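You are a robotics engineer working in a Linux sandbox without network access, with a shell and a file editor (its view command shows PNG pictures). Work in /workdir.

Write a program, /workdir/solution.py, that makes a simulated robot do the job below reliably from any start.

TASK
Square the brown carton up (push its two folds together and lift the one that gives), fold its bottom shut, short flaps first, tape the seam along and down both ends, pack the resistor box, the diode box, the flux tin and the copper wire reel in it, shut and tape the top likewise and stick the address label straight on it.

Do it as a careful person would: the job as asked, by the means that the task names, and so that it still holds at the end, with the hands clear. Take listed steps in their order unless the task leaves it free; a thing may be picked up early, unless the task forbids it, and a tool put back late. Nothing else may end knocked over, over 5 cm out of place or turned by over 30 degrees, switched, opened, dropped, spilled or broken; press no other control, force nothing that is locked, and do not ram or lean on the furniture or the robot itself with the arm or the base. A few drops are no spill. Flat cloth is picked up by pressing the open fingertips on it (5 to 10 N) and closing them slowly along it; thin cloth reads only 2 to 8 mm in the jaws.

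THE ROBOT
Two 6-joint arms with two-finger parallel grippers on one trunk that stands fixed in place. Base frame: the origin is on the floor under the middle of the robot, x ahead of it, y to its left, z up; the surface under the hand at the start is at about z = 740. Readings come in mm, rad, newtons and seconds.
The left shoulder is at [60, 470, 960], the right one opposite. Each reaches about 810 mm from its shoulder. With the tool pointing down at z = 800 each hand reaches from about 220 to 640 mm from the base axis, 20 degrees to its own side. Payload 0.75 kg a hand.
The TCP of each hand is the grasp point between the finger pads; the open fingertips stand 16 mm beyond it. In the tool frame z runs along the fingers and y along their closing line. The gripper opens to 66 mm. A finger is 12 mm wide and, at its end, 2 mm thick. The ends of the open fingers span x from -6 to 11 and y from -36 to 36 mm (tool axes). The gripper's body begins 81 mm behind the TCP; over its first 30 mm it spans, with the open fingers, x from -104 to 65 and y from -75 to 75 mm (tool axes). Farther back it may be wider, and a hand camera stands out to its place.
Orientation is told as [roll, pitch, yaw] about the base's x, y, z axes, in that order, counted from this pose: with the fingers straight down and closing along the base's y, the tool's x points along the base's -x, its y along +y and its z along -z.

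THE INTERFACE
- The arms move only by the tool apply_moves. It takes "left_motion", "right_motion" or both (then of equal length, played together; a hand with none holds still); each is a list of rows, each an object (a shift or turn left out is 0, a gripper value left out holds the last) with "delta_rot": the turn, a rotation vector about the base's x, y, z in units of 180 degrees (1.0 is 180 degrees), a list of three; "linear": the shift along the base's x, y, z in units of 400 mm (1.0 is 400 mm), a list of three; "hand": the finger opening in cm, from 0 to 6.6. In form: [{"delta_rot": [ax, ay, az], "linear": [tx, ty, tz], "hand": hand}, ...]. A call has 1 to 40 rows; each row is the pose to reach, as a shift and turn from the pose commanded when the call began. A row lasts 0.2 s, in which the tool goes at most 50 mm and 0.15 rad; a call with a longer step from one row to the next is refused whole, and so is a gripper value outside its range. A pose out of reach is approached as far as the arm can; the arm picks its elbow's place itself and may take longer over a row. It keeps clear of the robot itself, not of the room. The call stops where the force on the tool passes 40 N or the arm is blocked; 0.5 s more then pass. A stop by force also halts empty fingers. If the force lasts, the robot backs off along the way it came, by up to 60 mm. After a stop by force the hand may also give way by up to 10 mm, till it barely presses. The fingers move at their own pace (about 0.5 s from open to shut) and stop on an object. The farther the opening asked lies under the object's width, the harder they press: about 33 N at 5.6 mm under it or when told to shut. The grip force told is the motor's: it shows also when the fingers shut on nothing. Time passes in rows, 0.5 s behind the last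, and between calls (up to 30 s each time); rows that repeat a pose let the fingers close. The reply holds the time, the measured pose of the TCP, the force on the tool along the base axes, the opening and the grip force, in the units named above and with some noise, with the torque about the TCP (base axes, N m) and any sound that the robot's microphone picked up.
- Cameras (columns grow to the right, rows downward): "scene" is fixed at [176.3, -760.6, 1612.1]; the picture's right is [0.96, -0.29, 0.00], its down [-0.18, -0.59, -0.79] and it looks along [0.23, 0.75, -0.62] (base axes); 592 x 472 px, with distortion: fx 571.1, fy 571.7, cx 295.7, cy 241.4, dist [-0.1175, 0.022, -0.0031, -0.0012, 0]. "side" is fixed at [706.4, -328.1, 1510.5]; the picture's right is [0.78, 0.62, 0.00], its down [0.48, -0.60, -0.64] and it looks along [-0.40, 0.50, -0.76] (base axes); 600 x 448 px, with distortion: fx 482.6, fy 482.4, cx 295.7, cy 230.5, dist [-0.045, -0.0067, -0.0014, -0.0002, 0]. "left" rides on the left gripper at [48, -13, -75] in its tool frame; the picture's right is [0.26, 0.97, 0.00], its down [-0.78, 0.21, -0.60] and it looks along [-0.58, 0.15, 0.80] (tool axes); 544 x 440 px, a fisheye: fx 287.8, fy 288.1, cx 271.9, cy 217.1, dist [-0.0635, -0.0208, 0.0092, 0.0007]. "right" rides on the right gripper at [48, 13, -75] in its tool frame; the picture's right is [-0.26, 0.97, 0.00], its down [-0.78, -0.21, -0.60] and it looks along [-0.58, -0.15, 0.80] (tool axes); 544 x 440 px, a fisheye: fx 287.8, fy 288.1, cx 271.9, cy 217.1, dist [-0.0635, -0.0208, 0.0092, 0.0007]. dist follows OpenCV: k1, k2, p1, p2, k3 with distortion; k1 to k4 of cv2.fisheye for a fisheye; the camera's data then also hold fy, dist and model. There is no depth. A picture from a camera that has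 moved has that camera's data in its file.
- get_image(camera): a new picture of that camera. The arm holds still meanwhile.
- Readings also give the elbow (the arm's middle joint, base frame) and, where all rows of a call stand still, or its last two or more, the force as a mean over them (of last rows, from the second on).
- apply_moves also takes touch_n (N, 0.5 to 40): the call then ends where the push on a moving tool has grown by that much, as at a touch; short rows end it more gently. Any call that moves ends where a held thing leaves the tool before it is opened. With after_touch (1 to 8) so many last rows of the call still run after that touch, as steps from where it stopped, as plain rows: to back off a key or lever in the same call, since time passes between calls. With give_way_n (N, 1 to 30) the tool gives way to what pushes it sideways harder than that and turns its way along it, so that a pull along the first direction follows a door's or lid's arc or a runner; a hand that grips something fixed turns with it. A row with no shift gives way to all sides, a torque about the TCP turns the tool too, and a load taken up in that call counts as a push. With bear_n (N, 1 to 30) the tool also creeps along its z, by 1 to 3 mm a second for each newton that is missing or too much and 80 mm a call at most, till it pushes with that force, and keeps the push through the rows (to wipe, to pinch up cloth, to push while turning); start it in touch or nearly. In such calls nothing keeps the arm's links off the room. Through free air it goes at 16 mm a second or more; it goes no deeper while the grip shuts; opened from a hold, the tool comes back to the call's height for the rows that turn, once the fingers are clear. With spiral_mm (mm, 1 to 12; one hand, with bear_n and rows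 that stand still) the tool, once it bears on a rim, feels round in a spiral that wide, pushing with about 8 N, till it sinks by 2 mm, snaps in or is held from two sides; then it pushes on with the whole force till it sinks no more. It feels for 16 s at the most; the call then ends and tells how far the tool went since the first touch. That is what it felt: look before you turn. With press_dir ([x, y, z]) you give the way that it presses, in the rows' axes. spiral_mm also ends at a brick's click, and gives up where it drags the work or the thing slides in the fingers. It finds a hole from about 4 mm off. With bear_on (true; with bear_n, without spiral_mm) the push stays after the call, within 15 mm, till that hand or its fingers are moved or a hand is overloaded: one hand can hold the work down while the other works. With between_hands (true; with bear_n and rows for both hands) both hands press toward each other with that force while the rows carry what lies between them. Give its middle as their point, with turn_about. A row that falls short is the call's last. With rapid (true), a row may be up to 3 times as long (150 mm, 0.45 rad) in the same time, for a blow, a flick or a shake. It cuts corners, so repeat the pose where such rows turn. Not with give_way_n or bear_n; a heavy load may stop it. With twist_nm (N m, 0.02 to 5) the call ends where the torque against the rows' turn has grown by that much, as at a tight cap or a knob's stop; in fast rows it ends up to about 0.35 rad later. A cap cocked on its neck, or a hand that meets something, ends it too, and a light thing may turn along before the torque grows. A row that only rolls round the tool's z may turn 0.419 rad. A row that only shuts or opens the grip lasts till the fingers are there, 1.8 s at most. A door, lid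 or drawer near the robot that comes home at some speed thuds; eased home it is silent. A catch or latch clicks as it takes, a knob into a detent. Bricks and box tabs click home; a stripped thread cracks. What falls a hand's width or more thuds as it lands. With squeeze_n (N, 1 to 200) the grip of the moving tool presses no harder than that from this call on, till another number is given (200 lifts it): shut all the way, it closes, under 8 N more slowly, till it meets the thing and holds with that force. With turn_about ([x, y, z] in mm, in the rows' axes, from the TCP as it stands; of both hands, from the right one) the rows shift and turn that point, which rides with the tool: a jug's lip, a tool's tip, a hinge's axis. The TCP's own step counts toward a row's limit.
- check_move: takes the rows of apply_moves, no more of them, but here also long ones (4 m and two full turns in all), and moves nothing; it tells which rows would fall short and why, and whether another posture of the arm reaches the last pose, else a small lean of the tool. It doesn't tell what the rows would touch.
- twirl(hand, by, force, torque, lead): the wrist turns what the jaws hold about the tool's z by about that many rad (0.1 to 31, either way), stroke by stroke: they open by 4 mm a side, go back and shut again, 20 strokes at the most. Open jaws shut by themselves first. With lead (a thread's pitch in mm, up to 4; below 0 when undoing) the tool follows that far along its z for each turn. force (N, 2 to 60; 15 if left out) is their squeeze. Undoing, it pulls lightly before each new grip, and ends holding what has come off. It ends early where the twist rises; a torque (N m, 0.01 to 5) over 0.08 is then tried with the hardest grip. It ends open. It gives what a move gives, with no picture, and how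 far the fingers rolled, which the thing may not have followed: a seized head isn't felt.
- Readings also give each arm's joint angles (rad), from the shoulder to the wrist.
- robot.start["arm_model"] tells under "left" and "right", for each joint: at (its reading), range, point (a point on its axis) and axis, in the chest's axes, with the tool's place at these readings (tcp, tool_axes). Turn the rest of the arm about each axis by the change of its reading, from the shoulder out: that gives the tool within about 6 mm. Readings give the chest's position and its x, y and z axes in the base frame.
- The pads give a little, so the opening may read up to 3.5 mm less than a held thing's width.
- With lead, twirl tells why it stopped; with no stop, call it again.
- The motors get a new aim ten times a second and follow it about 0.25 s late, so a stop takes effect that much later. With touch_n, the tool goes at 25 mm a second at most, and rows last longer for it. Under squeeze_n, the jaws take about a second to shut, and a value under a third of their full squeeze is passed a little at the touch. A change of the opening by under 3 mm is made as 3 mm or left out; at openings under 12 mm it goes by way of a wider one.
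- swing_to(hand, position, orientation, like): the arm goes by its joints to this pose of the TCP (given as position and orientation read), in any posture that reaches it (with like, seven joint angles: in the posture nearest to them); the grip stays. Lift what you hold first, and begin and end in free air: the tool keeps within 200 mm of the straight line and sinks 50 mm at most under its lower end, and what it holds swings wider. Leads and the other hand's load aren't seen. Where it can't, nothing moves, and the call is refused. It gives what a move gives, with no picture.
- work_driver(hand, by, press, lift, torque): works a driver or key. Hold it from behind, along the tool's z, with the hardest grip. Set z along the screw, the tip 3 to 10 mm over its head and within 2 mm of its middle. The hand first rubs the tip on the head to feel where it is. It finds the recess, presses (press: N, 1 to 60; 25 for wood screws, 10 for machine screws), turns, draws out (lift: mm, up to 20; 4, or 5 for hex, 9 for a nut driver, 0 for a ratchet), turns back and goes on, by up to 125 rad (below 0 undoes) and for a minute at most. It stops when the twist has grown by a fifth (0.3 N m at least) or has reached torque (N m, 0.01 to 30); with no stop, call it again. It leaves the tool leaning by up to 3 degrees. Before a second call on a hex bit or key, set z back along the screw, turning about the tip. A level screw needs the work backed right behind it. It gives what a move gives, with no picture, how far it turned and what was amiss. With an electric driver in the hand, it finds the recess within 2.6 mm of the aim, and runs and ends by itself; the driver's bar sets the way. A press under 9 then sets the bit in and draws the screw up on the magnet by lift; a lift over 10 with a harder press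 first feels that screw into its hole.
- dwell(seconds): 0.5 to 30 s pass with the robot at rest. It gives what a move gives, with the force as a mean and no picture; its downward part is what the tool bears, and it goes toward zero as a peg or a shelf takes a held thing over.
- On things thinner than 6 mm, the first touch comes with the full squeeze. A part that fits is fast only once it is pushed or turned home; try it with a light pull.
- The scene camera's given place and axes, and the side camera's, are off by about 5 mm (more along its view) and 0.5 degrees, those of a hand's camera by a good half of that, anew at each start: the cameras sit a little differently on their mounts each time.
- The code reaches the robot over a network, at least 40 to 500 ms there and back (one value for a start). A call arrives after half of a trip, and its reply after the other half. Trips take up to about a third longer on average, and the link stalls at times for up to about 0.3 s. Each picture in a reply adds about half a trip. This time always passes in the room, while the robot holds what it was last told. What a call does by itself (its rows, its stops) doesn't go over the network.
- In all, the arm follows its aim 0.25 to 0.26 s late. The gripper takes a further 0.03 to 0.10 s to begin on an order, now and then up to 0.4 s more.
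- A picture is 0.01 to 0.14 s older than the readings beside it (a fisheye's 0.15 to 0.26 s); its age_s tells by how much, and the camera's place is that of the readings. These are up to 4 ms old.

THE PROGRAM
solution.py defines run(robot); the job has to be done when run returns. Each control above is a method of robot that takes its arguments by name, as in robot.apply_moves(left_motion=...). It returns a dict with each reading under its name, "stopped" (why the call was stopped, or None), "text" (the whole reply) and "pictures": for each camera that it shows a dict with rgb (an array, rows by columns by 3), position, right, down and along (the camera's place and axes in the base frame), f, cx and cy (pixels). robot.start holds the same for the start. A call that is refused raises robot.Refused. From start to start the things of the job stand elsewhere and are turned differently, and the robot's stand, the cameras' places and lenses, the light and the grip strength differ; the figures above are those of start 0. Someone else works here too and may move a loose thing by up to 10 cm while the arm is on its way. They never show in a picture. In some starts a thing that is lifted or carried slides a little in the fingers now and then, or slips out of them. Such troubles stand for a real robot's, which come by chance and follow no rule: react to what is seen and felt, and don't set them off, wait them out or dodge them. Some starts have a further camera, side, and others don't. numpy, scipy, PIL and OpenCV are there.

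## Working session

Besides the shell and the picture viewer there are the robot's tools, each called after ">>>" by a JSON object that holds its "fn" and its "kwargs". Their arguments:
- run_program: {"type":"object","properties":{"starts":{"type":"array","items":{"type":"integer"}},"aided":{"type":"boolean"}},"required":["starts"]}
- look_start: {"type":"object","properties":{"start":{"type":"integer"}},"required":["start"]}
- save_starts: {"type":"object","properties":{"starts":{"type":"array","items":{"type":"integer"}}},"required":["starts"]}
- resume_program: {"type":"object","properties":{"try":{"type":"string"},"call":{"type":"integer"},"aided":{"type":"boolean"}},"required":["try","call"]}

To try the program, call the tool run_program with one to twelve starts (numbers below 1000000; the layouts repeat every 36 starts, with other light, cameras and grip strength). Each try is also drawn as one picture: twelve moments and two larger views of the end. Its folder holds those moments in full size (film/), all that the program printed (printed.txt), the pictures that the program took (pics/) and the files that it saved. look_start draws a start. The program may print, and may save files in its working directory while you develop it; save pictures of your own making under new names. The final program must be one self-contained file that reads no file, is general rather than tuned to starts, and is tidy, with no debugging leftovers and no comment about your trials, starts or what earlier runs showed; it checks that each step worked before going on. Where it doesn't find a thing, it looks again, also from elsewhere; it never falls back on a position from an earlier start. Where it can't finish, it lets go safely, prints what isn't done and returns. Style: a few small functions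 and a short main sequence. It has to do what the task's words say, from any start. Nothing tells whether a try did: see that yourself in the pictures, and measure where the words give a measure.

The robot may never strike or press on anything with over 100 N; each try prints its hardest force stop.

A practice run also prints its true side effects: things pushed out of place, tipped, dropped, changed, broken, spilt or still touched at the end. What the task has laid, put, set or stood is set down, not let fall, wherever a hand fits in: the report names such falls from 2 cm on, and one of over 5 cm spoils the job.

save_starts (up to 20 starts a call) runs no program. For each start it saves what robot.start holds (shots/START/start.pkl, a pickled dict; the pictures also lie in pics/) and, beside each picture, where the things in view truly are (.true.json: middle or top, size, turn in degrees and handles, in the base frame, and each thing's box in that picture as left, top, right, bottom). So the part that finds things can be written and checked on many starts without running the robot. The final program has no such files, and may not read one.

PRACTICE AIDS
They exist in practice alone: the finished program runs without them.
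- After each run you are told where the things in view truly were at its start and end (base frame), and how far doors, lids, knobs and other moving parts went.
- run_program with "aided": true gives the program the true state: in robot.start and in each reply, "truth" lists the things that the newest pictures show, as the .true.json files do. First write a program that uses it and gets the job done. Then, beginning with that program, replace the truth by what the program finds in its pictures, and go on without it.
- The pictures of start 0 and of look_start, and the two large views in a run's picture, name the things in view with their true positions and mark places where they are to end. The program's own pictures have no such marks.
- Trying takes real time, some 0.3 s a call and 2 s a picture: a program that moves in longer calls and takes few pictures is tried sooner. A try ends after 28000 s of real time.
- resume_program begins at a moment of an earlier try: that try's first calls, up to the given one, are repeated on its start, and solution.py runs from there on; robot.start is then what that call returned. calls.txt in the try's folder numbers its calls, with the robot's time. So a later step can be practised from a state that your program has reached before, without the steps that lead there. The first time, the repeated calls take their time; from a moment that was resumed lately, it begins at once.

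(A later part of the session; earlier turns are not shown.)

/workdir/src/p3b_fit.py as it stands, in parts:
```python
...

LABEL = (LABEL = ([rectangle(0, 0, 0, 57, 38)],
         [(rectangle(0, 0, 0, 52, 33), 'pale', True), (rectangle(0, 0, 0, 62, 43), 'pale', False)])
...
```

```bash
cd /workdir; sed -i 's/^LABEL = (LABEL = (/LABEL = (/' src/p3b_fit.py; awk 'length>120 {print FILENAME": "FNR}' src/p*.py; sed -n 480,960p src/p4_steps.py; cat src/p5_main.py
```

```text
    fold(g, station, min(box.shape['near'], box.shape['far']), 108, 0)
    expect(g, near=max(56, box.shape['near']), far=max(56, box.shape['far']))


@step('fold the short flaps', tries=4)
def fold_shorts(g):
    box = find_carton(g)
    if min(box.shape['near'], box.shape['far']) < 45:
        push_shorts(g, box)
    for seconds, flap in itertools.product((5, 30), ('far', 'near')):
        if find_carton(g).shape[flap] < 87:
            crease(g, flap, seconds)
    box = find_carton(g)
    require(min(box.shape['near'], box.shape['far']) > 82, 'they spring back')


@step('fold the long flaps')
def fold_longs(g):
    box = find_carton(g)

    def station(angle, off):
        radius = np.interp(angle, (0, 90), (62, 46))
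        return {LEFT: on_flap(box, 'left', angle, off, aim(-90, 28), radius, -45),
                RIGHT: on_flap(box, 'right', angle, off, aim(62, 62), radius, -45)}

    fold(g, station, min(box.shape['left'], box.shape['right']), 100, 60)
    expect(g, left=47, right=47)
    box = find_carton(g)
    require(min(box.shape['left'], box.shape['right']) > 38, 'they spring back')


# ---------------------------------------------------------------- moving the carton about

def on_wall(hand, box, roll, lean, inward):
    """Both fingertips on a long wall, their line rolled in it, the tool leaning up off its normal."""
    R = turn(Y, roll) @ aim(-90 * SIDE[hand], 90 - lean)
    return box.pose((0, SIDE[hand] * (79 - inward + 5.5 * sin(lean)), 0), R, vec(3.5, 0, 16))


def squeeze(g, box, force):
    g.left.push, g.right.push = -force * box.R[:, 1], force * box.R[:, 1]


def sidestep(box, y, yaw):
    """The carton moved square to its long walls till its middle is at y, and turned."""
    way = turn(Z, (box.yaw + yaw) / 2) @ Y
    return Place(box.p + way * (y - box.p[1]) / way[1], yaw, **box.shape)


def shove(g, box, goal):
    """Push the carton to the right by its left wall."""
    def pose(place, inward):
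        return raised(on_wall(LEFT, place, 0, 50, inward), 10)

    g.travel({LEFT: raised(pose(box, -35), 90)}, OPEN)
    g.left.go(pose(box, -20), exact=True)
    g.left.go(pose(box, 0), pose(goal, 0), mm=7, hold=1)
    g.left.go(pose(goal, -25), raised(pose(goal, -40), 90), mm=15)
    g.carton = goal


def steer(g, box, goal):
    """Lead the carton between both hands."""
    def station(place, inward, up=10):
        return raised({LEFT: on_wall(LEFT, place, 15, 50, inward),
                       RIGHT: on_wall(RIGHT, place, -place.yaw, 50, inward)}, up)

    g.travel(station(box, -35, 100), OPEN)
    g.go(station(box, -20), exact=True)
    squeeze(g, box, 3)
    g.go(station(box, 1), station(goal, 1), mm=6, rad=0.04, hold=1)
    squeeze(g, box, 0)
    g.go(station(goal, -25), station(goal, -45, 110), mm=15)
    g.carton = goal


def sweep(g, box, goal, wall, side):
    """Push the carton to one side by a wall at that y, reaching down from above."""
    def pose(place, back, z):
        R = aim(-90, -8 if side > 0 else 20)
        return place.pose((0, wall - side * back, z), R, vec(9 if side > 0 else -2, 0, 16))

    g.travel({LEFT: pose(box, 30, 150)}, OPEN)
    g.left.go(pose(box, 22, 70), exact=True)
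    g.left.go(pose(box, 16, 28), pose(box, 0, 28), pose(goal, 0, 28), mm=9, hold=1)
    g.left.go(pose(goal, 22, 40), pose(goal, 30, 150), mm=15)
    g.carton = goal


def nudge(g, box, way):
    """Push the carton along its length by an end wall."""
    end = -np.sign(way)

    def pose(out, z):
        return box.pose((end * (114 + out), 0, z), aim(90 + 90 * end, 15), vec(-2, 0, 16))

    g.travel({LEFT: pose(35, 140)}, OPEN)
    g.left.go(pose(20, 60), exact=True)
    g.left.go(pose(14, 15), pose(0, 15), pose(-abs(way), 15), mm=8, hold=1)
    g.left.go(pose(25 - abs(way), 30), pose(40 - abs(way), 140), mm=15)
    g.carton = box.shifted(way)


@step('set the carton straight', tries=4)
def line_up(g):
    box = find_carton(g)
    if box.p[1] > 215:
        shove(g, box, sidestep(box, 195, box.yaw))
        box = find_carton(g)
    ahead = sidestep(box, 186, 35).p[0] - 378
    if abs(ahead) > 11:
        nudge(g, box, -ahead * cos((box.yaw + 35) / 2))
        box = find_carton(g)
    if abs(box.p[1] - 186) > 10 or abs(box.yaw - 35) > 4:
        steer(g, box, sidestep(box, 186, 35))
        box = find_carton(g)
    require(abs(box.p[1] - 186) < 14 and abs(box.yaw - 35) < 6, 'it does not follow')


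@step('tip the carton over')
def tip_over(g):
    """Pinch the carton by its long walls and roll it onto an end wall, its open top to the robot."""
    box = find_carton(g)
    if box.shape['lie'] == 'on end':
        return
    if abs(box.yaw) > 6:
        steer(g, box, sidestep(box, 200, 0))
    box = find_carton(g).shifted(-20, 0, 14)
    keys = np.array([(*box.p, box.yaw, 0), (*box.p + 20 * Z, box.yaw, 0), (410, 200, 962, 0, 10),
                     (410, 200, 962, 0, 75), (410, 200, 910, 0, 90), (410, 200, 872, 0, 90)])

    def station(key, inward, up=0):
        return {hand: on_wall(hand, Place(key[:3] + up * Z, key[3]), key[4], 5 - key[4] / 18, inward)
                for hand in HANDS}

    g.travel(station(keys[0], -30))
    g.go(station(keys[0], -12), width={LEFT: OPEN, RIGHT: 0}, hold=2, exact=True)
    squeeze(g, box, 8)
    g.go(station(keys[0], 3), mm=4, hold=2)
    g.go(*[station(a + (b - a) * t, 3) for a, b in zip(keys, keys[1:]) for t in (1 / 3, 2 / 3, 1)],
         mm=8, rad=0.06, hold=1)
    squeeze(g, box, 0)
    g.carton = carton_at((396, 200, 854), 0, lie='on end', closed=True, shear=87)
    g.go(station(keys[-1], -15), mm=4)
    g.go(station(keys[-1], -60, 160))
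    require(find_carton(g).shape['lie'] == 'on end', 'it has slipped back')


@step('stand the carton on its bottom')
def stand_on_bottom(g):
    if find_carton(g).shape['lie'] == 'on end':
        stand_up(g, vec(-96, 0, 112), 10, carton_at((385, 182, 792.5), 32, closed=True, shear=92), 0)
        unclamp(g, g.left)
    require(find_carton(g).shape['lie'] == 'standing', 'it has slipped back')


# ---------------------------------------------------------------- packing

@step('open the long flaps wide')
def splay(g):
    box = find_carton(g)

    def station(angle, off):
        return {LEFT: on_flap(box, 'left', angle, -off, aim(0, -10), 56),
                RIGHT: on_flap(box, 'right', angle, -off, aim(5, 45), 56)}

    start = max(box.shape['left'], box.shape['right'])
    g.travel(raised(station(start, 28), 70), 0)
    g.go(raised(station(start, 28), 35), exact=True)
    g.go(station(start, 25), *[station(angle, 3) for angle in np.linspace(start, -100, 11)], mm=6, hold=10)
    g.go(station(-70, 8), station(-50, 8), raised(station(-40, 20), 70), mm=10)
    expect(g, left=-50, right=-50)
    box = find_carton(g)
    require(max(box.shape['left'], box.shape['right']) < -40, 'they spring back')


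@step('move the open carton')
def haul(g, y, yaw):
    box = find_carton(g)
    side = np.sign(y - box.p[1])
    sweep(g, box, sidestep(box, y, yaw), 75 * side, side)
    require(abs(find_carton(g).p[1] - y) < 15, 'it does not follow')


# Each good's place along the carton, out of the short flaps' sweep, and the long wall that it goes to.
SLOTS = dict(zip(GOODS, ((-34, -1), (34, -1), (-40, 1), (27, 1))))


def pack(g, name):
    (length, width, height), (x, side), box = GOODS[name], SLOTS[name], find_carton(g)
    pick(g, g.left, name)
    g.left.rise(955)
    tip = x, side * (76 - length / 2 + (length - width) / 3), 748 + height - 14 - box.p[2]
    set_down(g.left, box.pose(tip, turn(Y, -10 * np.sign(x)) @ aim(90 * side - 12 * (side > 0), 20)), 190)
    expect(g)


@step('pack the goods', tries=6)
def pack_goods(g):
    def room(name):
        return min(best_grasp(LEFT, g.known[name], obstacles(g, name))[0], 2)

    while unpacked(g):
        find_goods(g)
        name = max(g.known, key=room)
        if room(name) < 0:
            park(g, name, (390, 10))
        pack(g, name)


def pack_all(g):
    splay(g)
    haul(g, 285, 5)
    pack_goods(g)
    haul(g, 184, 30)


# ---------------------------------------------------------------- taping

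def hold_down(g, box):
    """Press both long flaps shut with the right hand's open fingertips."""
    pose = box.pose((-20, 0, 55), aim(25, 45), vec(7, 0, 16))
    g.travel({RIGHT: raised(pose, 80)}, 65)
    g.right.go(raised(pose, 55), exact=True)
    g.right.go(raised(pose, 2), mm=8)
    g.right.go(raised(pose, -3), push=(0, 0, -14), hold=3)
    g.holding.add(RIGHT)
    expect(g, left=90, right=90)


def gun_arc(gun):
    """The poses that raise the gun on its nose. If it lies on its face, the hand is spun round."""
    face = gun.shape['face']
    return [gun.pose(vec(138, -19 * face, -29) + turn(Y, slope) @ (-226, 0, 37),
                     aim(0, np.interp(slope, (10, 50), (0, 20)), 90 - 90 * face), np.zeros(3))
            for slope in (0, 10, 20, 30, 40, 50, 60, 68)]


def round_gun(g):
    """What stands round the gun: the wall that it lay along, the leaning cards and the carton."""
    return [(g.gun_home.p + 190 * Y, np.eye(3), vec(900, 100, 900)), CARDS] + g.blocks


def room_to_raise(g, gun):
    arc = gun_arc(gun)
    q = [inverse(LEFT, pose) for pose in arc]
    room = clearance(np.vstack([hand_balls(pose, 45) for pose in arc]), round_gun(g))
    return min(room, 300 * min(map(leeway, q)), 300 * (3 - np.ptp(q, axis=0).max()))


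def roomy_spot(g, gun):
    """The place nearby where the gun, turned as it is, would lie free and could be raised."""
    def merit_of(spot):
        points = spot.p + GUN_BODY[:, :3] * (1, spot.shape['face'], 1) @ spot.R.T
        free = clearance(np.c_[points, GUN_BODY[:, 3]], round_gun(g))
        return min(room_to_raise(g, spot), free + 10, points[:, 0].min() - 270, 25) - norm(spot.p - gun.p) / 20

    return max((Place((x, y, gun.p[2]), gun.yaw, face=gun.shape['face'] or 1)
                for x in range(380, 640, 15) for y in range(340, 580, 15)), key=merit_of)


def gun_move(g, gun):
    """Where to touch a gun that has fallen badly, the way to go from there and how hard to press."""
    if gun.shape['face']:
        return gun.point(39, 0, 25), roomy_spot(g, gun).p - gun.p, 8
    outward = gun.R[:, 1] * np.sign(gun.R[:, 1] @ (gun.p - (500, 430, 0)))
    beside = gun.point(39, 0, 12) + 68 * outward
    if clearance(np.r_[beside, 30][None], round_gun(g)) > 0:
        return beside, 70 * Z - 100 * outward, 0
    return gun.point(39, 0, 60), -60 * outward, 8


def reach_gun(g):
    """Find the gun. If it has fallen badly, slide it out by the top of its roll or push it off its edge."""
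    def room(R):
        poses = at(start, R), at(start + way, R), at(start + 105 * Z, R)
        roll = [] if force else [(gun.point(39, 0, 0), gun.R, vec(55, 30, 60))]
        return min(clearance(hand_balls(poses[0], 20), roll), *(300 * leeway(inverse(LEFT, pose)) for pose in poses),
                   clearance(np.vstack([hand_balls(pose, 20) for pose in poses]), round_gun(g)))

    for _ in range(8):
        gun = find_gun(g)
        if gun.shape['face'] and room_to_raise(g, gun) > 6:
            return gun
        start, way, force = gun_move(g, gun)
        R = max((aim(heading, tilt) for heading in range(-120, 61, 30) for tilt in (-25, 10, 25)), key=room)
        slide(g.left, at(start, R), at(start + way, R), force)
        g.gun = Place(gun.p + way * (1, 1, 0), gun.yaw)
    raise Unfinished('pick the fallen tape gun up')


def take_gun(g):
    """Grip the handle, raise the gun on its nose and let it swing in the jaws till it hangs down."""
    arm, ((p, R), *arc) = g.left, gun_arc(reach_gun(g))
    g.travel({LEFT: (p + (0, -20, 168), R)}, 45)
    arm.go(raised((p, R), 29), exact=True)
    arm.go((p, R), mm=10, exact=True)
    arm.grip(0)
    require(17 < arm.width() < 27, 'the handle is not in the fingers')
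    arm.weight = 3
    arm.go(*arc, mm=15)
    arm.weight, g.grip = 4.5, hanging(88)
    turning = joint_path([inverse(LEFT, raised(arc[-1], 50)), inverse(LEFT, (vec(480, 500, 1100), aim(-15, 20)))], 0.3)
    arm.go(raised(arc[-1], 50), *[forward(LEFT, q) for q in turning], (vec(440, 400, 1190), aim(-55, 35)), mm=20)
    tilt = 56
    for _ in range(4):
        arm.go((vec(440, 400, 1200), aim(-55, tilt)), mm=20, hold=2)
        arm.go((vec(470, 380, 1190), aim(-63, tilt - 24)), mm=20, exact=True)
        angle = find_gun_in_hand(g)[0]
        if angle > 118:
            return
        tilt += min(123 - angle, 12)
    raise Setback('the tape gun does not swing round')


def put_gun_back(g):
    """Set the gun on its nose and lay it down where it was first taken from."""
    arm, home = g.left, g.gun_home
    if g.grip is None or arm.width() < 15:
        g.grip = None
        return
    with contextlib.suppress(Setback):
        arm.rise(1000, g.grip[1])
    g.gun = home
    arm.go((vec(440, 400, 1190), aim(-45, g.grip[0] - 87)), mm=20)
    with contextlib.suppress(Setback):
        find_gun_in_hand(g)
    angle, roller = g.grip
    reach, steep = gun_axes(angle).T @ (roller - TIP), max(76, angle - 47)

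    def pose(slope, up=0):
        tip = vec(160, -51, up - 29) + turn(Y, slope) @ (vec(-11, 0, 29) - reach)
        return home.pose(np.maximum(tip, (-200, -200, -20)), aim(0, (angle - steep) * min(1, slope / 60)))

    arm.go(pose(steep, 100), pose(steep, 25), mm=20, exact=True)
    arm.weight = 1
    arm.go(pose(steep, -4), mm=6, hold=2)
    arm.go(*[pose(slope, -4 * (slope > 40)) for slope in (70, 60, 50, 35, 20, 10, 0)], mm=8, hold=1)
    arm.weight, g.grip = 0, None
    arm.grip(45)
    arm.shift(0, -10, 150)


def is_home(g):
    with contextlib.suppress(Setback):
        gun, home = find_gun(g), g.gun_home
        return gun.shape == home.shape and norm(gun.p - home.p) < 30 and abs(gun.yaw - home.yaw) < 18
    return False


@step('put the tape gun back')
def return_gun(g):
    put_gun_back(g)
    if not is_home(g):
        take_gun(g)
        put_gun_back(g)
        require(is_home(g), 'it is not where it was')


def roll_tape(g, box):
    """One pass: up the far wall, along the seam and down the near wall, then cut."""
    arm, top = g.left, box.shifted(z=55)

    def pose(x, z, lean, y=0):
        """The roller's place from the middle of the top, and the gun's lean."""
        angle, roller = g.grip
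        return top.pose((x, y, z), turn(Y, lean) @ np.array([-Z, X, -Y]).T @ gun_axes(angle).T, roller)

    def roll(*points, **options):
        g.sounds = ''
        arm.go(*[pose(*point) for point in points], **options)
        return g.sounds.count('rip')

    def roll_wall(end, lean, heights, rips):
        """Press harder each time till the tape is heard; the gun yields, so the roller runs 20 mm lower than told."""
        for depth in (44, 54, 64):
            rips -= roll(*[(end * (125 - depth), z + 20, lean) for z in heights], mm=3.5, hold=2)
            if rips <= 0:
                return

    arm.lever = g.grip[1]
    roll((145, 20, 17, 100), (140, -35, 17, 45), (135, -50, 17), mm=20, exact=True)
    find_gun_in_hand(g)
    roll((120, -52, 17), mm=5)
    roll_wall(1, 17, (-58, -58, -58, -8), 3)
    roll((90, 30, 15), (84, 31, 14), (74, 18, 14), mm=3.5, hold=1)
    laid = roll((72, 9, 14), push=(0, 0, -10), mm=4, hold=3) + roll((30, 9, 10), mm=5, hold=1)
    require(laid >= 2, 'the tape does not catch')
    side = top.pose((-20, -60, 0), aim(55, 48))
    g.right.shift(z=25, push=(0, 0, 0))
    g.right.go(raised(side, 25), width=20, exact=True)
    g.right.go(raised(side, 2), mm=6)
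    g.right.go(raised(side, -3), push=(0, 0, -16), hold=3)
    roll((-40, 9, -5), (-112, 9, -18), mm=5, hold=1)
    roll((-122, 16, -30), (-138, 8, -56), push=(0, 0, 0), mm=5, hold=1)
    roll((-138, -5, -56), exact=True)
    find_gun_in_hand(g)
    roll((-120, -5, -56), mm=4)
    roll_wall(-1, -56, (-14, -14, -14, -56), 1)
    roll((-105, -48, -38), mm=4, rad=0.04, hold=2)
    roll((-150, -45, -38), mm=5, hold=1)
    roll((-160, 35, -33), mm=8)
    roll((-140, 85, -20, 40), mm=15)
    arm.lever = TIP


@step('tape the seam', tries=5)
def tape(g):
    if g.carton.shape['left'] == 90 and not len(untaped(g)):
        return
    line_up(g)
    hold_down(g, g.carton)
    box = find_carton(g)
    take_gun(g)
    roll_tape(g, box)
    g.right.shift(0, -30, 60, push=(0, 0, 0))
    g.holding.clear()
    g.right.travel(REST[RIGHT])
    try:
        return_gun(g)
    except Unfinished as what:
        print(f'Not done: {what}.')
    expect(g)
    require(not len(untaped(g)), 'the tape does not cover the seam and both ends')


def shut(g):
    fold_shorts(g)
    fold_longs(g)
    tape(g)


# ---------------------------------------------------------------- the label

def label_pose(label, back=0, x=0, z=0):
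    """The right hand's flat pinch on the free end of a label, at a slant to its length."""
    slant, tilt = label.shape['slant'], np.interp(z, (70, 100), (20, 10))
    return label.pose((x - 42 - back * cos(slant), -15 - back * sin(slant), z), turn(Y, tilt) @ aim(slant, 90, -90))


def take_label(g, label):
    g.travel({})
    g.right.swing(label_pose(label, 64, 0, 120), -1)
    g.right.go(label_pose(label, 53, 0, 15), width=24, exact=True)
    g.right.go(label_pose(label, 31, 0, 3), mm=6, exact=True)
    g.right.go(label_pose(label), mm=5, exact=True)
    g.right.grip(0)
    g.right.go(*[label_pose(label, 0, x, z) for x, z in ((-5, 8), (-12, 25), (-25, 50), (-40, 90), (-40, 130))], mm=6)


def lay_label(g, spot):
    """Lower the label till its far end sticks, hold that down, let go and press the near end."""
    def finger(x, z):
        return spot.pose((x, 0, z), aim(-80, 10))

    g.right.go(label_pose(spot, 0, 12, 95), label_pose(spot, 0, 12, 70), exact=True)
    g.right.go(*[label_pose(spot, 0, x, z) for x, z in ((12, 55), (8, 40), (4, 25), (1, 12), (0, 8))], mm=4, hold=1)
    g.left.travel(finger(25, 100), 40)
    g.left.go(finger(25, 25), exact=True)
    g.left.go(finger(25, -2), push=(0, 0, -8), mm=5, hold=3)
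    g.right.grip(12)
    g.right.go(label_pose(spot, 39, 0, 8), mm=4)
    g.right.go(label_pose(spot, 108, 0, 60), label_pose(spot, 135, 0, 140))
    g.left.go(finger(25, 15), finger(-35, 15), push=(0, 0, 0))
    g.left.go(finger(-35, -2), push=(0, 0, -8), mm=5, hold=3)
    g.left.go(finger(-35, 100), push=(0, 0, 0))
    g.right.swing(REST[RIGHT], 1)


@step('stick the label on')
def stick_label(g):
    box, label = find_carton(g), find_label(g)
    slant = min(45, np.interp(label.p[1], (-40, 40), (17, 45)) - label.yaw)
    take_label(g, label.shifted(slant=slant))
    lay_label(g, box.shifted(0, -32, 54, slant=slant))
    if abs(find_stuck_label(g).yaw - box.yaw) > 8:
        raise Unfinished('stick the label on straight')


# ---------------------------------------------------------------- the job

JOB = (calibrate, clear_table, square_up, stand_on_top, push_shorts_singly, shut, tip_over, stand_on_bottom,
       pack_all, shut, stick_label)


def run(robot):
    g = Rig(robot)
    try:
        for arm in g.arms.values():
            arm.anchor()
        for stage in JOB:
            stage(g)
        g.travel({})
    except (Setback, Unfinished) as what:
        withdraw(g)
        print(f'Not done: {what}, and all that comes after it.')
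```

```bash
cd /workdir; cat mk.py; (time python3 src/dry.py "*range(4)" x) 2>&1 | tail -15; python3 mk.py quit=12; python3 -c "import solution"
```

```text
# python3 mk.py [final] [stop=K] [real=carton,good] [quit] [resume=RUN:STAGE] [x=extra.py]
import sys,re,pickle,zlib,base64,glob
o=dict(a.split('=') if '=' in a else (a,1) for a in sys.argv[1:])
P=['p1_core','p2_camera','p3_find','p3b_fit','p3c_look','p4_steps','p5_main']; rd=lambda f:open(f'/workdir/src/{f}.py').read()
s=''.join(map(rd,P))
if 'final' not in o:
    s=s.replace("    if score(way[None], 3).max() >","    QUALITY[:] = score(way[None], 3)[:, 0]\n    if score(way[None], 3).max() >").replace("        if merit(box, views, doubt=0.48)","        QUALITY[:] = [merit(box, views) / (merit(box, views) - merit(box, views, doubt=1))]\n        if merit(box, views, doubt=0.48)")+"\nQUALITY = []\n"
    res=''
    if 'resume' in o:
        SS=[]
        for one in o['resume'].split(','):
            run,st=one.split(':')
            for d in sorted(glob.glob(f'/workdir/runs/{run}')):
                S=pickle.load(open(d+'/states.pkl','rb')).get(int(st))
                if S: SS.append(S); print('resume',d.split('/')[-1],'call',S['call'])
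        res=base64.b64encode(zlib.compress(pickle.dumps(SS))).decode()
    names=[n for n in re.findall(r'^def (\w+)',rd('p4_steps')+rd('p3c_look'),re.M) if n not in('require','step','first_found','looks','survey','look')]
    real=o.get('real','all'); real='carton,good,label,gun,grip,tape,packed,stuck' if real=='all' else real
    s+=f"\nSTOP={o.get('stop',99)}; REAL={real.split(',')}; QUIT={o.get('quit',0)}; TRACE={o.get('trace',0)}; STEPNAMES={set(names)}\nRESUME='{res}'\n"+rd('dev')
    if 'x' in o: s+='\n'+rd(o['x'])
compile(s,'s','exec'); open('/workdir/solution.py','w').write(s)
      pack_all/pack_goods/pack/pick/straddle : lfeeder 10
      shut/fold_shorts/push_shorts/fold : rlim 7
      shut/tape/line_up/steer : rfeeder 2
      stick_label/take_label : rfeeder -5
      stick_label/lay_label : rcarton -20
3  r 330,1 >384,-50,-60 RAKE d l  d 479,17 >440,-8,-60 DETOUR et_do 54  calls 830 pics 106 t 1410 cpu 13
      square_up/cage_folds : ltable 2, rtable -9, rgoods -8
      square_up/pop/press_folds : ltable -5
      shut/fold_shorts/push_shorts/fold : rlim 7
      stick_label/take_label : rfeeder -5
      stick_label/lay_label : rcarton -22

real	0m59.036s
user	0m58.049s
sys	0m0.141s
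```

>>> {"fn": "run_program", "kwargs": {"starts": [2019,2008,1008,3000,3001,3002,3003,3004,3005,3006,3007,3008], "aided": true}}

```text
start 2019: the program ran to its end; ended at 1789 s after 924 calls; force stops 0; side effects: none; picture: runs/119_start2019/film.png
truly, at the start (base frame, mm): resistor box middle [330.0, 0.0, 755.0], turned -151.0 degrees; brown carton inside top [414.0, 334.0, 818.0], turned -96.0 degrees; diode box middle [479.0, 16.0, 754.0], turned -110.0 degrees; flux tin middle [473.0, -76.0, 753.0], turned 138.0 degrees; copper wire reel middle [341.0, -102.0, 756.0], turned 139.0 degrees; address label middle [584.0, -27.0, 815.0], turned -84.0 degrees; brown carton front bottom flap middle [370.0, 339.0, 742.0], turned to 0.0 degrees (shut 90.0, open 0.0); brown carton left bottom flap middle [377.0, 373.0, 748.0], turned to 0.0 degrees (shut 90.0, open 0.0); brown carton back bottom flap middle [354.0, 190.0, 751.0], turned to 0.0 degrees (shut 90.0, open 0.0); brown carton left wall middle [462.0, 364.0, 748.0], turned to 2.0 degrees (shut 90.0, open 0.0); brown carton back wall middle [442.0, 180.0, 751.0], turned to 178.0 degrees (shut 90.0, open 0.0); brown carton right bottom flap middle [354.0, 154.0, 744.0], turned to -0.0 degrees (shut 90.0, open 0.0); brown carton right wall middle [438.0, 145.0, 744.0], turned to 2.0 degrees (shut 90.0, open 0.0); brown carton left top flap middle [546.0, 355.0, 748.0], turned to 0.0 degrees (shut 90.0, open 0.0); brown carton front top flap middle [546.0, 320.0, 742.0], turned to 0.0 degrees (shut 90.0, open 0.0); brown carton back top flap middle [531.0, 171.0, 751.0], turned to 0.0 degrees (shut 90.0, open 0.0)
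truly, at the end (base frame, mm): brown carton middle [423.0, 119.0, 792.0], turned -146.0 degrees; address label middle [398.0, 150.0, 845.0], turned -57.0 degrees; green banana plug middle [298.0, -225.0, 746.0], turned 90.0 degrees; red banana plug middle [360.0, -227.0, 746.0], turned 90.0 degrees; black banana plug middle [329.0, -192.0, 746.0], turned 90.0 degrees; blue banana plug middle [391.0, -189.0, 746.0], turned 90.0 degrees; brown carton back top flap middle [354.0, 212.0, 843.0], turned to 90.3 degrees (shut 90.0, open 0.0); yellow banana plug middle [422.0, -223.0, 746.0], turned 90.0 degrees; brown carton left top flap middle [441.0, 221.0, 831.0], turned to 102.5 degrees (shut 90.0, open 0.0); brown carton back wall middle [332.0, 244.0, 792.0], turned to 92.6 degrees (shut 90.0, open 0.0); brown carton left wall middle [471.0, 243.0, 792.0], turned to 87.4 degrees (shut 90.0, open 0.0); brown carton front top flap middle [402.0, 151.0, 843.0], turned to 90.7 degrees (shut 90.0, open 0.0); red tape gun middle [465.0, 560.0, 769.0], turned 0.0 degrees; brown carton right top flap middle [315.0, 142.0, 833.0], turned to 98.9 degrees (shut 90.0, open 0.0); brown carton right wall middle [285.0, 120.0, 792.0], turned to 87.4 degrees (shut 90.0, open 0.0); wiring chart middle [687.0, -390.0, 894.0], turned -90.0 degrees
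truly, parts that move: brown carton front bottom flap turns from 90 (shut) to 0 (open) degrees: 0 at the start, -2.4 to 90.6 on the way, 90 at the end; brown carton left bottom flap turns from 90 (shut) to 0 (open) degrees: 0 at the start, 0 to 169 on the way, 89.7 at the end; brown carton back bottom flap turns from 90 (shut) to 0 (open) degrees: 0 at the start, -8.4 to 90.7 on the way, 90 at the end; brown carton left wall turns from 90 (shut) to 0 (open) degrees: 2 at the start, 2 to 135 on the way, 87.4 at the end; brown carton back wall turns from 90 (shut) to 0 (open) degrees: 178 at the start, 45 to 178 on the way, 92.6 at the end; brown carton right bottom flap turns from 90 (shut) to 0 (open) degrees: -0 at the start, -0 to 172 on the way, 89.7 at the end; brown carton right wall turns from 90 (shut) to 0 (open) degrees: 2 at the start, 2 to 135 on the way, 87.4 at the end; brown carton left top flap turns from 90 (shut) to 0 (open) degrees: 0 at the start, -8.1 to 171 on the way, 102.5 at the end
199 square the carton up: a fingertip slides over its fold
210 while letting go: stopped in row 7 (left hand): the arm was blocked (forearm on something outside); the commanded pose is now the measured one
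443 rips [2, 4, 1, 2, 4, 1, 2]
471 bare []
863 rips [3, 1, 1, 2, 4, 2, 3]
892 bare []
924 DONE t1788

start 2008: the program ran to its end; ended at 2122 s after 986 calls; force stops 0; side effects: none; picture: runs/119_start2008/film.png
truly, at the start (base frame, mm): resistor box middle [319.0, -6.0, 755.0], turned -98.0 degrees; brown carton inside top [458.0, 327.0, 818.0], turned -114.0 degrees; diode box middle [448.0, 5.0, 754.0], turned -107.0 degrees; flux tin middle [433.0, -108.0, 753.0], turned 84.0 degrees; copper wire reel middle [314.0, -115.0, 756.0], turned -93.0 degrees; address label middle [549.0, -23.0, 815.0], turned -100.0 degrees; brown carton back bottom flap middle [358.0, 207.0, 751.0], turned to 0.0 degrees (shut 90.0, open 0.0); black banana plug middle [329.0, -191.0, 746.0], turned 90.0 degrees; brown carton right bottom flap middle [348.0, 173.0, 744.0], turned to -0.0 degrees (shut 90.0, open 0.0); brown carton back wall middle [440.0, 171.0, 751.0], turned to 178.0 degrees (shut 90.0, open 0.0); blue banana plug middle [391.0, -188.0, 746.0], turned 90.0 degrees; green banana plug middle [298.0, -224.0, 746.0], turned 90.0 degrees; brown carton front bottom flap middle [418.0, 344.0, 742.0], turned to 0.0 degrees (shut 90.0, open 0.0); red banana plug middle [360.0, -226.0, 746.0], turned 90.0 degrees; brown carton right wall middle [426.0, 139.0, 744.0], turned to 2.0 degrees (shut 90.0, open 0.0); brown carton left bottom flap middle [436.0, 375.0, 748.0], turned to 0.0 degrees (shut 90.0, open 0.0)
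truly, at the end (base frame, mm): brown carton middle [414.0, 128.0, 792.0], turned -146.0 degrees; address label middle [385.0, 162.0, 845.0], turned -56.0 degrees; green banana plug middle [298.0, -224.0, 746.0], turned 90.0 degrees; red banana plug middle [360.0, -226.0, 746.0], turned 90.0 degrees; black banana plug middle [329.0, -191.0, 746.0], turned 90.0 degrees; blue banana plug middle [391.0, -188.0, 746.0], turned 90.0 degrees; yellow banana plug middle [422.0, -222.0, 746.0], turned 90.0 degrees; brown carton back top flap middle [344.0, 219.0, 843.0], turned to 90.1 degrees (shut 90.0, open 0.0); brown carton left top flap middle [430.0, 230.0, 836.0], turned to 95.2 degrees (shut 90.0, open 0.0); brown carton back wall middle [322.0, 251.0, 792.0], turned to 92.6 degrees (shut 90.0, open 0.0); red tape gun middle [449.0, 538.0, 769.0], turned -2.0 degrees; brown carton front top flap middle [393.0, 159.0, 843.0], turned to 90.5 degrees (shut 90.0, open 0.0); brown carton left wall middle [460.0, 252.0, 792.0], turned to 87.4 degrees (shut 90.0, open 0.0); brown carton right top flap middle [306.0, 148.0, 835.0], turned to 96.5 degrees (shut 90.0, open 0.0); wiring chart middle [688.0, -390.0, 894.0], turned -90.0 degrees; brown carton right wall middle [276.0, 126.0, 792.0], turned to 87.4 degrees (shut 90.0, open 0.0)
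truly, parts that move: brown carton back bottom flap turns from 90 (shut) to 0 (open) degrees: 0 at the start, -6.7 to 90.5 on the way, 90 at the end; brown carton right bottom flap turns from 90 (shut) to 0 (open) degrees: -0 at the start, -0 to 165.3 on the way, 89.7 at the end; brown carton back wall turns from 90 (shut) to 0 (open) degrees: 178 at the start, 45 to 178 on the way, 92.6 at the end; brown carton front bottom flap turns from 90 (shut) to 0 (open) degrees: 0 at the start, -1.2 to 90.6 on the way, 90 at the end; brown carton right wall turns from 90 (shut) to 0 (open) degrees: 2 at the start, 2 to 135 on the way, 87.4 at the end; brown carton left bottom flap turns from 90 (shut) to 0 (open) degrees: 0 at the start, 0 to 170.2 on the way, 89.7 at the end; brown carton back top flap turns from 90 (shut) to 0 (open) degrees: 0 at the start, -97.4 to 90.5 on the way, 90.1 at the end; brown carton right top flap turns from 90 (shut) to 0 (open) degrees: -0 at the start, -0 to 164.4 on the way, 96.5 at the end
394 tape the seam: the tape gun is not to be seen
429 bare [16 17 18]
491 rips [4, 1, 2, 5, 1, 1, 1]
521 bare []
849 tape the seam: stopped in row 10 (left hand): the held thing left the tool; the commanded pose is now the measured one
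873 bare [ 0  1  2  3  4  5  6  7  8 10 13 14 15 16 17 18]
927 rips [4, 1, 3, 1, 4, 2, 1]
955 bare []
986 DONE t2121

start 1008: the program ran to its end; ended at 2008 s after 904 calls; force stops 0; side effects: none; picture: runs/119_start1008/film.png
truly, at the start (base frame, mm): resistor box middle [322.0, 143.0, 755.0], turned 92.0 degrees; brown carton inside top [443.0, 332.0, 818.0], turned -81.0 degrees; diode box middle [362.0, 37.0, 754.0], turned -105.0 degrees; flux tin middle [406.0, -71.0, 753.0], turned -173.0 degrees; copper wire reel middle [324.0, -79.0, 756.0], turned 95.0 degrees; address label middle [490.0, -16.0, 815.0], turned -94.0 degrees; brown carton left bottom flap middle [398.0, 360.0, 748.0], turned to 0.0 degrees (shut 90.0, open 0.0); red tape gun middle [452.0, 548.0, 769.0], turned 3.0 degrees; brown carton left wall middle [482.0, 373.0, 748.0], turned to 2.0 degrees (shut 90.0, open 0.0); brown carton front bottom flap middle [400.0, 325.0, 742.0], turned to 0.0 degrees (shut 90.0, open 0.0); brown carton right bottom flap middle [432.0, 143.0, 744.0], turned to -0.0 degrees (shut 90.0, open 0.0); brown carton back bottom flap middle [422.0, 177.0, 751.0], turned to 0.0 degrees (shut 90.0, open 0.0); label feeder middle [516.0, -18.0, 777.0], turned -94.0 degrees; black banana plug middle [329.0, -192.0, 746.0], turned 90.0 degrees; brown carton left top flap middle [566.0, 386.0, 748.0], turned to 0.0 degrees (shut 90.0, open 0.0); blue banana plug middle [391.0, -189.0, 746.0], turned 90.0 degrees
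truly, at the end (base frame, mm): brown carton middle [420.0, 122.0, 792.0], turned -146.0 degrees; address label middle [391.0, 156.0, 845.0], turned -54.0 degrees; green banana plug middle [298.0, -225.0, 746.0], turned 90.0 degrees; red banana plug middle [360.0, -227.0, 746.0], turned 90.0 degrees; black banana plug middle [329.0, -192.0, 746.0], turned 90.0 degrees; brown carton back top flap middle [350.0, 214.0, 843.0], turned to 90.1 degrees (shut 90.0, open 0.0); blue banana plug middle [391.0, -189.0, 746.0], turned 90.0 degrees; yellow banana plug middle [422.0, -223.0, 746.0], turned 90.0 degrees; brown carton left top flap middle [436.0, 225.0, 834.0], turned to 97.9 degrees (shut 90.0, open 0.0); brown carton back wall middle [328.0, 246.0, 792.0], turned to 92.6 degrees (shut 90.0, open 0.0); brown carton front top flap middle [399.0, 154.0, 843.0], turned to 90.6 degrees (shut 90.0, open 0.0); brown carton left wall middle [467.0, 247.0, 792.0], turned to 87.4 degrees (shut 90.0, open 0.0); red tape gun middle [447.0, 544.0, 769.0], turned 2.0 degrees; brown carton right top flap middle [312.0, 144.0, 833.0], turned to 99.2 degrees (shut 90.0, open 0.0); brown carton right wall middle [282.0, 121.0, 792.0], turned to 87.4 degrees (shut 90.0, open 0.0); wiring chart middle [687.0, -390.0, 894.0], turned -90.0 degrees
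truly, parts that move: brown carton left bottom flap turns from 90 (shut) to 0 (open) degrees: 0 at the start, 0 to 165.4 on the way, 89.7 at the end; brown carton left wall turns from 90 (shut) to 0 (open) degrees: 2 at the start, 2 to 135 on the way, 87.4 at the end; brown carton front bottom flap turns from 90 (shut) to 0 (open) degrees: 0 at the start, -3.1 to 90.5 on the way, 90 at the end; brown carton right bottom flap turns from 90 (shut) to 0 (open) degrees: -0 at the start, -0 to 163.5 on the way, 89.7 at the end; brown carton back bottom flap turns from 90 (shut) to 0 (open) degrees: 0 at the start, -7.6 to 90.5 on the way, 90 at the end; brown carton left top flap turns from 90 (shut) to 0 (open) degrees: 0 at the start, -7.4 to 163.5 on the way, 97.9 at the end; brown carton right wall turns from 90 (shut) to 0 (open) degrees: 2 at the start, 2 to 135 on the way, 87.4 at the end; brown carton back wall turns from 90 (shut) to 0 (open) degrees: 178 at the start, 45 to 178 on the way, 92.6 at the end
460 rips [3, 1, 2, 5, 1, 1, 3]
489 bare []
844 rips [4, 1, 2, 5, 2, 4]
872 bare []
904 DONE t2007

start 3000: the program ran to its end; ended at 1928 s after 934 calls; force stops 0; side effects: pc carton back top is still touched; pc carton front top is still touched; picture: runs/119_start3000/film.png
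truly, at the start (base frame, mm): resistor box middle [322.0, 54.0, 755.0], turned -87.0 degrees; brown carton inside top [395.0, 395.0, 818.0], turned -90.0 degrees; diode box middle [410.0, 62.0, 754.0], turned -94.0 degrees; flux tin middle [455.0, -38.0, 753.0], turned -156.0 degrees; copper wire reel middle [320.0, -46.0, 756.0], turned -90.0 degrees; address label middle [545.0, 25.0, 815.0], turned -90.0 degrees; brown carton front bottom flap middle [351.0, 395.0, 742.0], turned to 0.0 degrees (shut 90.0, open 0.0); brown carton left bottom flap middle [355.0, 430.0, 748.0], turned to 0.0 degrees (shut 90.0, open 0.0); brown carton back bottom flap middle [351.0, 245.0, 751.0], turned to 0.0 degrees (shut 90.0, open 0.0); brown carton left wall middle [440.0, 430.0, 748.0], turned to 2.0 degrees (shut 90.0, open 0.0); brown carton back wall middle [440.0, 245.0, 751.0], turned to 178.0 degrees (shut 90.0, open 0.0); brown carton right bottom flap middle [355.0, 210.0, 744.0], turned to -0.0 degrees (shut 90.0, open 0.0); brown carton right wall middle [440.0, 210.0, 744.0], turned to 2.0 degrees (shut 90.0, open 0.0); brown carton left top flap middle [525.0, 430.0, 748.0], turned to 0.0 degrees (shut 90.0, open 0.0); brown carton front top flap middle [529.0, 395.0, 742.0], turned to 0.0 degrees (shut 90.0, open 0.0); brown carton back top flap middle [529.0, 245.0, 751.0], turned to 0.0 degrees (shut 90.0, open 0.0)
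truly, at the end (base frame, mm): brown carton middle [424.0, 125.0, 792.0], turned -146.0 degrees; address label middle [545.0, 25.0, 815.0], turned -90.0 degrees; brown carton back top flap middle [354.0, 217.0, 843.0], turned to 90.5 degrees (shut 90.0, open 0.0); brown carton front top flap middle [403.0, 156.0, 843.0], turned to 90.4 degrees (shut 90.0, open 0.0); brown carton right top flap middle [316.0, 147.0, 835.0], turned to 96.4 degrees (shut 90.0, open 0.0); brown carton left top flap middle [441.0, 226.0, 835.0], turned to 95.7 degrees (shut 90.0, open 0.0); brown carton back wall middle [333.0, 248.0, 792.0], turned to 92.6 degrees (shut 90.0, open 0.0); brown carton right wall middle [286.0, 124.0, 792.0], turned to 87.4 degrees (shut 90.0, open 0.0); brown carton left wall middle [471.0, 249.0, 792.0], turned to 87.4 degrees (shut 90.0, open 0.0); red tape gun middle [534.0, 573.0, 789.0], turned -41.0 degrees; label feeder middle [571.0, 25.0, 777.0], turned -90.0 degrees; carton leaflet middle [769.0, 320.0, 873.0], turned -90.0 degrees; blue banana plug middle [391.0, -139.0, 746.0], turned 90.0 degrees; black banana plug middle [329.0, -142.0, 746.0], turned 90.0 degrees; red banana plug middle [360.0, -177.0, 746.0], turned 90.0 degrees; yellow banana plug middle [422.0, -173.0, 746.0], turned 90.0 degrees
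truly, parts that move: brown carton front bottom flap turns from 90 (shut) to 0 (open) degrees: 0 at the start, -2.3 to 90.5 on the way, 90 at the end; brown carton left bottom flap turns from 90 (shut) to 0 (open) degrees: 0 at the start, 0 to 166.6 on the way, 89.7 at the end; brown carton back bottom flap turns from 90 (shut) to 0 (open) degrees: 0 at the start, -7.8 to 90.6 on the way, 90 at the end; brown carton left wall turns from 90 (shut) to 0 (open) degrees: 2 at the start, 2 to 135 on the way, 87.4 at the end; brown carton back wall turns from 90 (shut) to 0 (open) degrees: 178 at the start, 45 to 178 on the way, 92.6 at the end; brown carton right bottom flap turns from 90 (shut) to 0 (open) degrees: -0 at the start, -0 to 163.6 on the way, 89.7 at the end; brown carton right wall turns from 90 (shut) to 0 (open) degrees: 2 at the start, 2 to 135 on the way, 87.4 at the end; brown carton left top flap turns from 90 (shut) to 0 (open) degrees: 0 at the start, -6.6 to 160.5 on the way, 95.7 at the end
377 rips [2, 6, 1, 2, 5, 2, 3]
386 put the tape gun back: stopped in row 12 (left hand): the held thing left the tool; the commanded pose is now the measured one
506 Not done: pick the fallen tape gun up.
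518 bare []
934 Not done: pick the fallen tape gun up stage 13

start 3001: the program ran to its end; ended at 1653 s after 827 calls; force stops 0; side effects: none; picture: runs/119_start3001/film.png
truly, at the start (base frame, mm): resistor box middle [296.0, 14.0, 755.0], turned 74.0 degrees; brown carton inside top [395.0, 345.0, 818.0], turned -90.0 degrees; diode box middle [450.0, 29.0, 754.0], turned 63.0 degrees; flux tin middle [406.0, -80.0, 753.0], turned -90.0 degrees; copper wire reel middle [320.0, -96.0, 756.0], turned -90.0 degrees; address label middle [545.0, -25.0, 815.0], turned -90.0 degrees; brown carton left bottom flap middle [355.0, 380.0, 748.0], turned to 0.0 degrees (shut 90.0, open 0.0); brown carton front bottom flap middle [351.0, 345.0, 742.0], turned to 0.0 degrees (shut 90.0, open 0.0); brown carton left wall middle [440.0, 380.0, 748.0], turned to 2.0 degrees (shut 90.0, open 0.0); brown carton back bottom flap middle [351.0, 195.0, 751.0], turned to 0.0 degrees (shut 90.0, open 0.0); brown carton back wall middle [440.0, 195.0, 751.0], turned to 178.0 degrees (shut 90.0, open 0.0); brown carton left top flap middle [525.0, 380.0, 748.0], turned to 0.0 degrees (shut 90.0, open 0.0); brown carton front top flap middle [529.0, 345.0, 742.0], turned to 0.0 degrees (shut 90.0, open 0.0); wiring chart middle [687.0, -390.0, 894.0], turned -90.0 degrees; brown carton right bottom flap middle [355.0, 160.0, 744.0], turned to -0.0 degrees (shut 90.0, open 0.0); red tape gun middle [444.0, 550.0, 769.0], turned 0.0 degrees
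truly, at the end (base frame, mm): brown carton middle [432.0, 129.0, 792.0], turned -145.0 degrees; address label middle [405.0, 167.0, 845.0], turned -54.0 degrees; green banana plug middle [298.0, -225.0, 746.0], turned 90.0 degrees; red banana plug middle [360.0, -227.0, 746.0], turned 90.0 degrees; black banana plug middle [329.0, -192.0, 746.0], turned 90.0 degrees; brown carton back top flap middle [359.0, 219.0, 843.0], turned to 90.2 degrees (shut 90.0, open 0.0); blue banana plug middle [391.0, -189.0, 746.0], turned 90.0 degrees; yellow banana plug middle [422.0, -223.0, 746.0], turned 90.0 degrees; brown carton left top flap middle [446.0, 231.0, 837.0], turned to 92.9 degrees (shut 90.0, open 0.0); brown carton back wall middle [337.0, 250.0, 792.0], turned to 92.6 degrees (shut 90.0, open 0.0); red tape gun middle [437.0, 548.0, 769.0], turned -1.0 degrees; brown carton front top flap middle [409.0, 160.0, 843.0], turned to 90.4 degrees (shut 90.0, open 0.0); brown carton left wall middle [476.0, 254.0, 792.0], turned to 87.4 degrees (shut 90.0, open 0.0); brown carton right top flap middle [323.0, 148.0, 833.0], turned to 99.6 degrees (shut 90.0, open 0.0); brown carton right wall middle [293.0, 125.0, 792.0], turned to 87.4 degrees (shut 90.0, open 0.0); wiring chart middle [687.0, -390.0, 894.0], turned -90.0 degrees
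truly, parts that move: brown carton left bottom flap turns from 90 (shut) to 0 (open) degrees: 0 at the start, 0 to 164.5 on the way, 89.7 at the end; brown carton front bottom flap turns from 90 (shut) to 0 (open) degrees: 0 at the start, -1.5 to 90.5 on the way, 90 at the end; brown carton left wall turns from 90 (shut) to 0 (open) degrees: 2 at the start, 2 to 135 on the way, 87.4 at the end; brown carton back bottom flap turns from 90 (shut) to 0 (open) degrees: 0 at the start, -6.9 to 90.6 on the way, 90 at the end; brown carton back wall turns from 90 (shut) to 0 (open) degrees: 178 at the start, 45 to 178 on the way, 92.6 at the end; brown carton left top flap turns from 90 (shut) to 0 (open) degrees: 0 at the start, -4.9 to 158 on the way, 92.9 at the end; brown carton front top flap turns from 90 (shut) to 0 (open) degrees: 0 at the start, -93.5 to 90.4 on the way, 90.4 at the end; brown carton right bottom flap turns from 90 (shut) to 0 (open) degrees: -0 at the start, -0 to 166.6 on the way, 89.7 at the end
365 rips [2, 6, 1, 2, 5, 1, 3]
395 bare []
768 rips [4, 1, 2, 5, 2, 4]
796 bare []
827 DONE t1652

start 3002: the program ran to its end; ended at 1847 s after 845 calls; force stops 0; side effects: none; picture: runs/119_start3002/film.png
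truly, at the start (base frame, mm): resistor box middle [314.0, 34.0, 755.0], turned -155.0 degrees; brown carton inside top [334.0, 362.0, 818.0], turned -82.0 degrees; diode box middle [443.0, 73.0, 754.0], turned -96.0 degrees; flux tin middle [428.0, -26.0, 753.0], turned 62.0 degrees; copper wire reel middle [306.0, -54.0, 756.0], turned 167.0 degrees; address label middle [555.0, 65.0, 815.0], turned -79.0 degrees; brown carton left bottom flap middle [289.0, 391.0, 748.0], turned to 0.0 degrees (shut 90.0, open 0.0); brown carton front bottom flap middle [290.0, 355.0, 742.0], turned to 0.0 degrees (shut 90.0, open 0.0); brown carton left wall middle [373.0, 403.0, 748.0], turned to 2.0 degrees (shut 90.0, open 0.0); brown carton back bottom flap middle [311.0, 207.0, 751.0], turned to 0.0 degrees (shut 90.0, open 0.0); brown carton back wall middle [399.0, 219.0, 751.0], turned to 178.0 degrees (shut 90.0, open 0.0); brown carton right bottom flap middle [320.0, 173.0, 744.0], turned to -0.0 degrees (shut 90.0, open 0.0); brown carton left top flap middle [457.0, 415.0, 748.0], turned to 0.0 degrees (shut 90.0, open 0.0); brown carton front top flap middle [466.0, 380.0, 742.0], turned to 0.0 degrees (shut 90.0, open 0.0); brown carton back top flap middle [487.0, 232.0, 751.0], turned to 0.0 degrees (shut 90.0, open 0.0); wiring chart middle [687.0, -340.0, 894.0], turned -90.0 degrees
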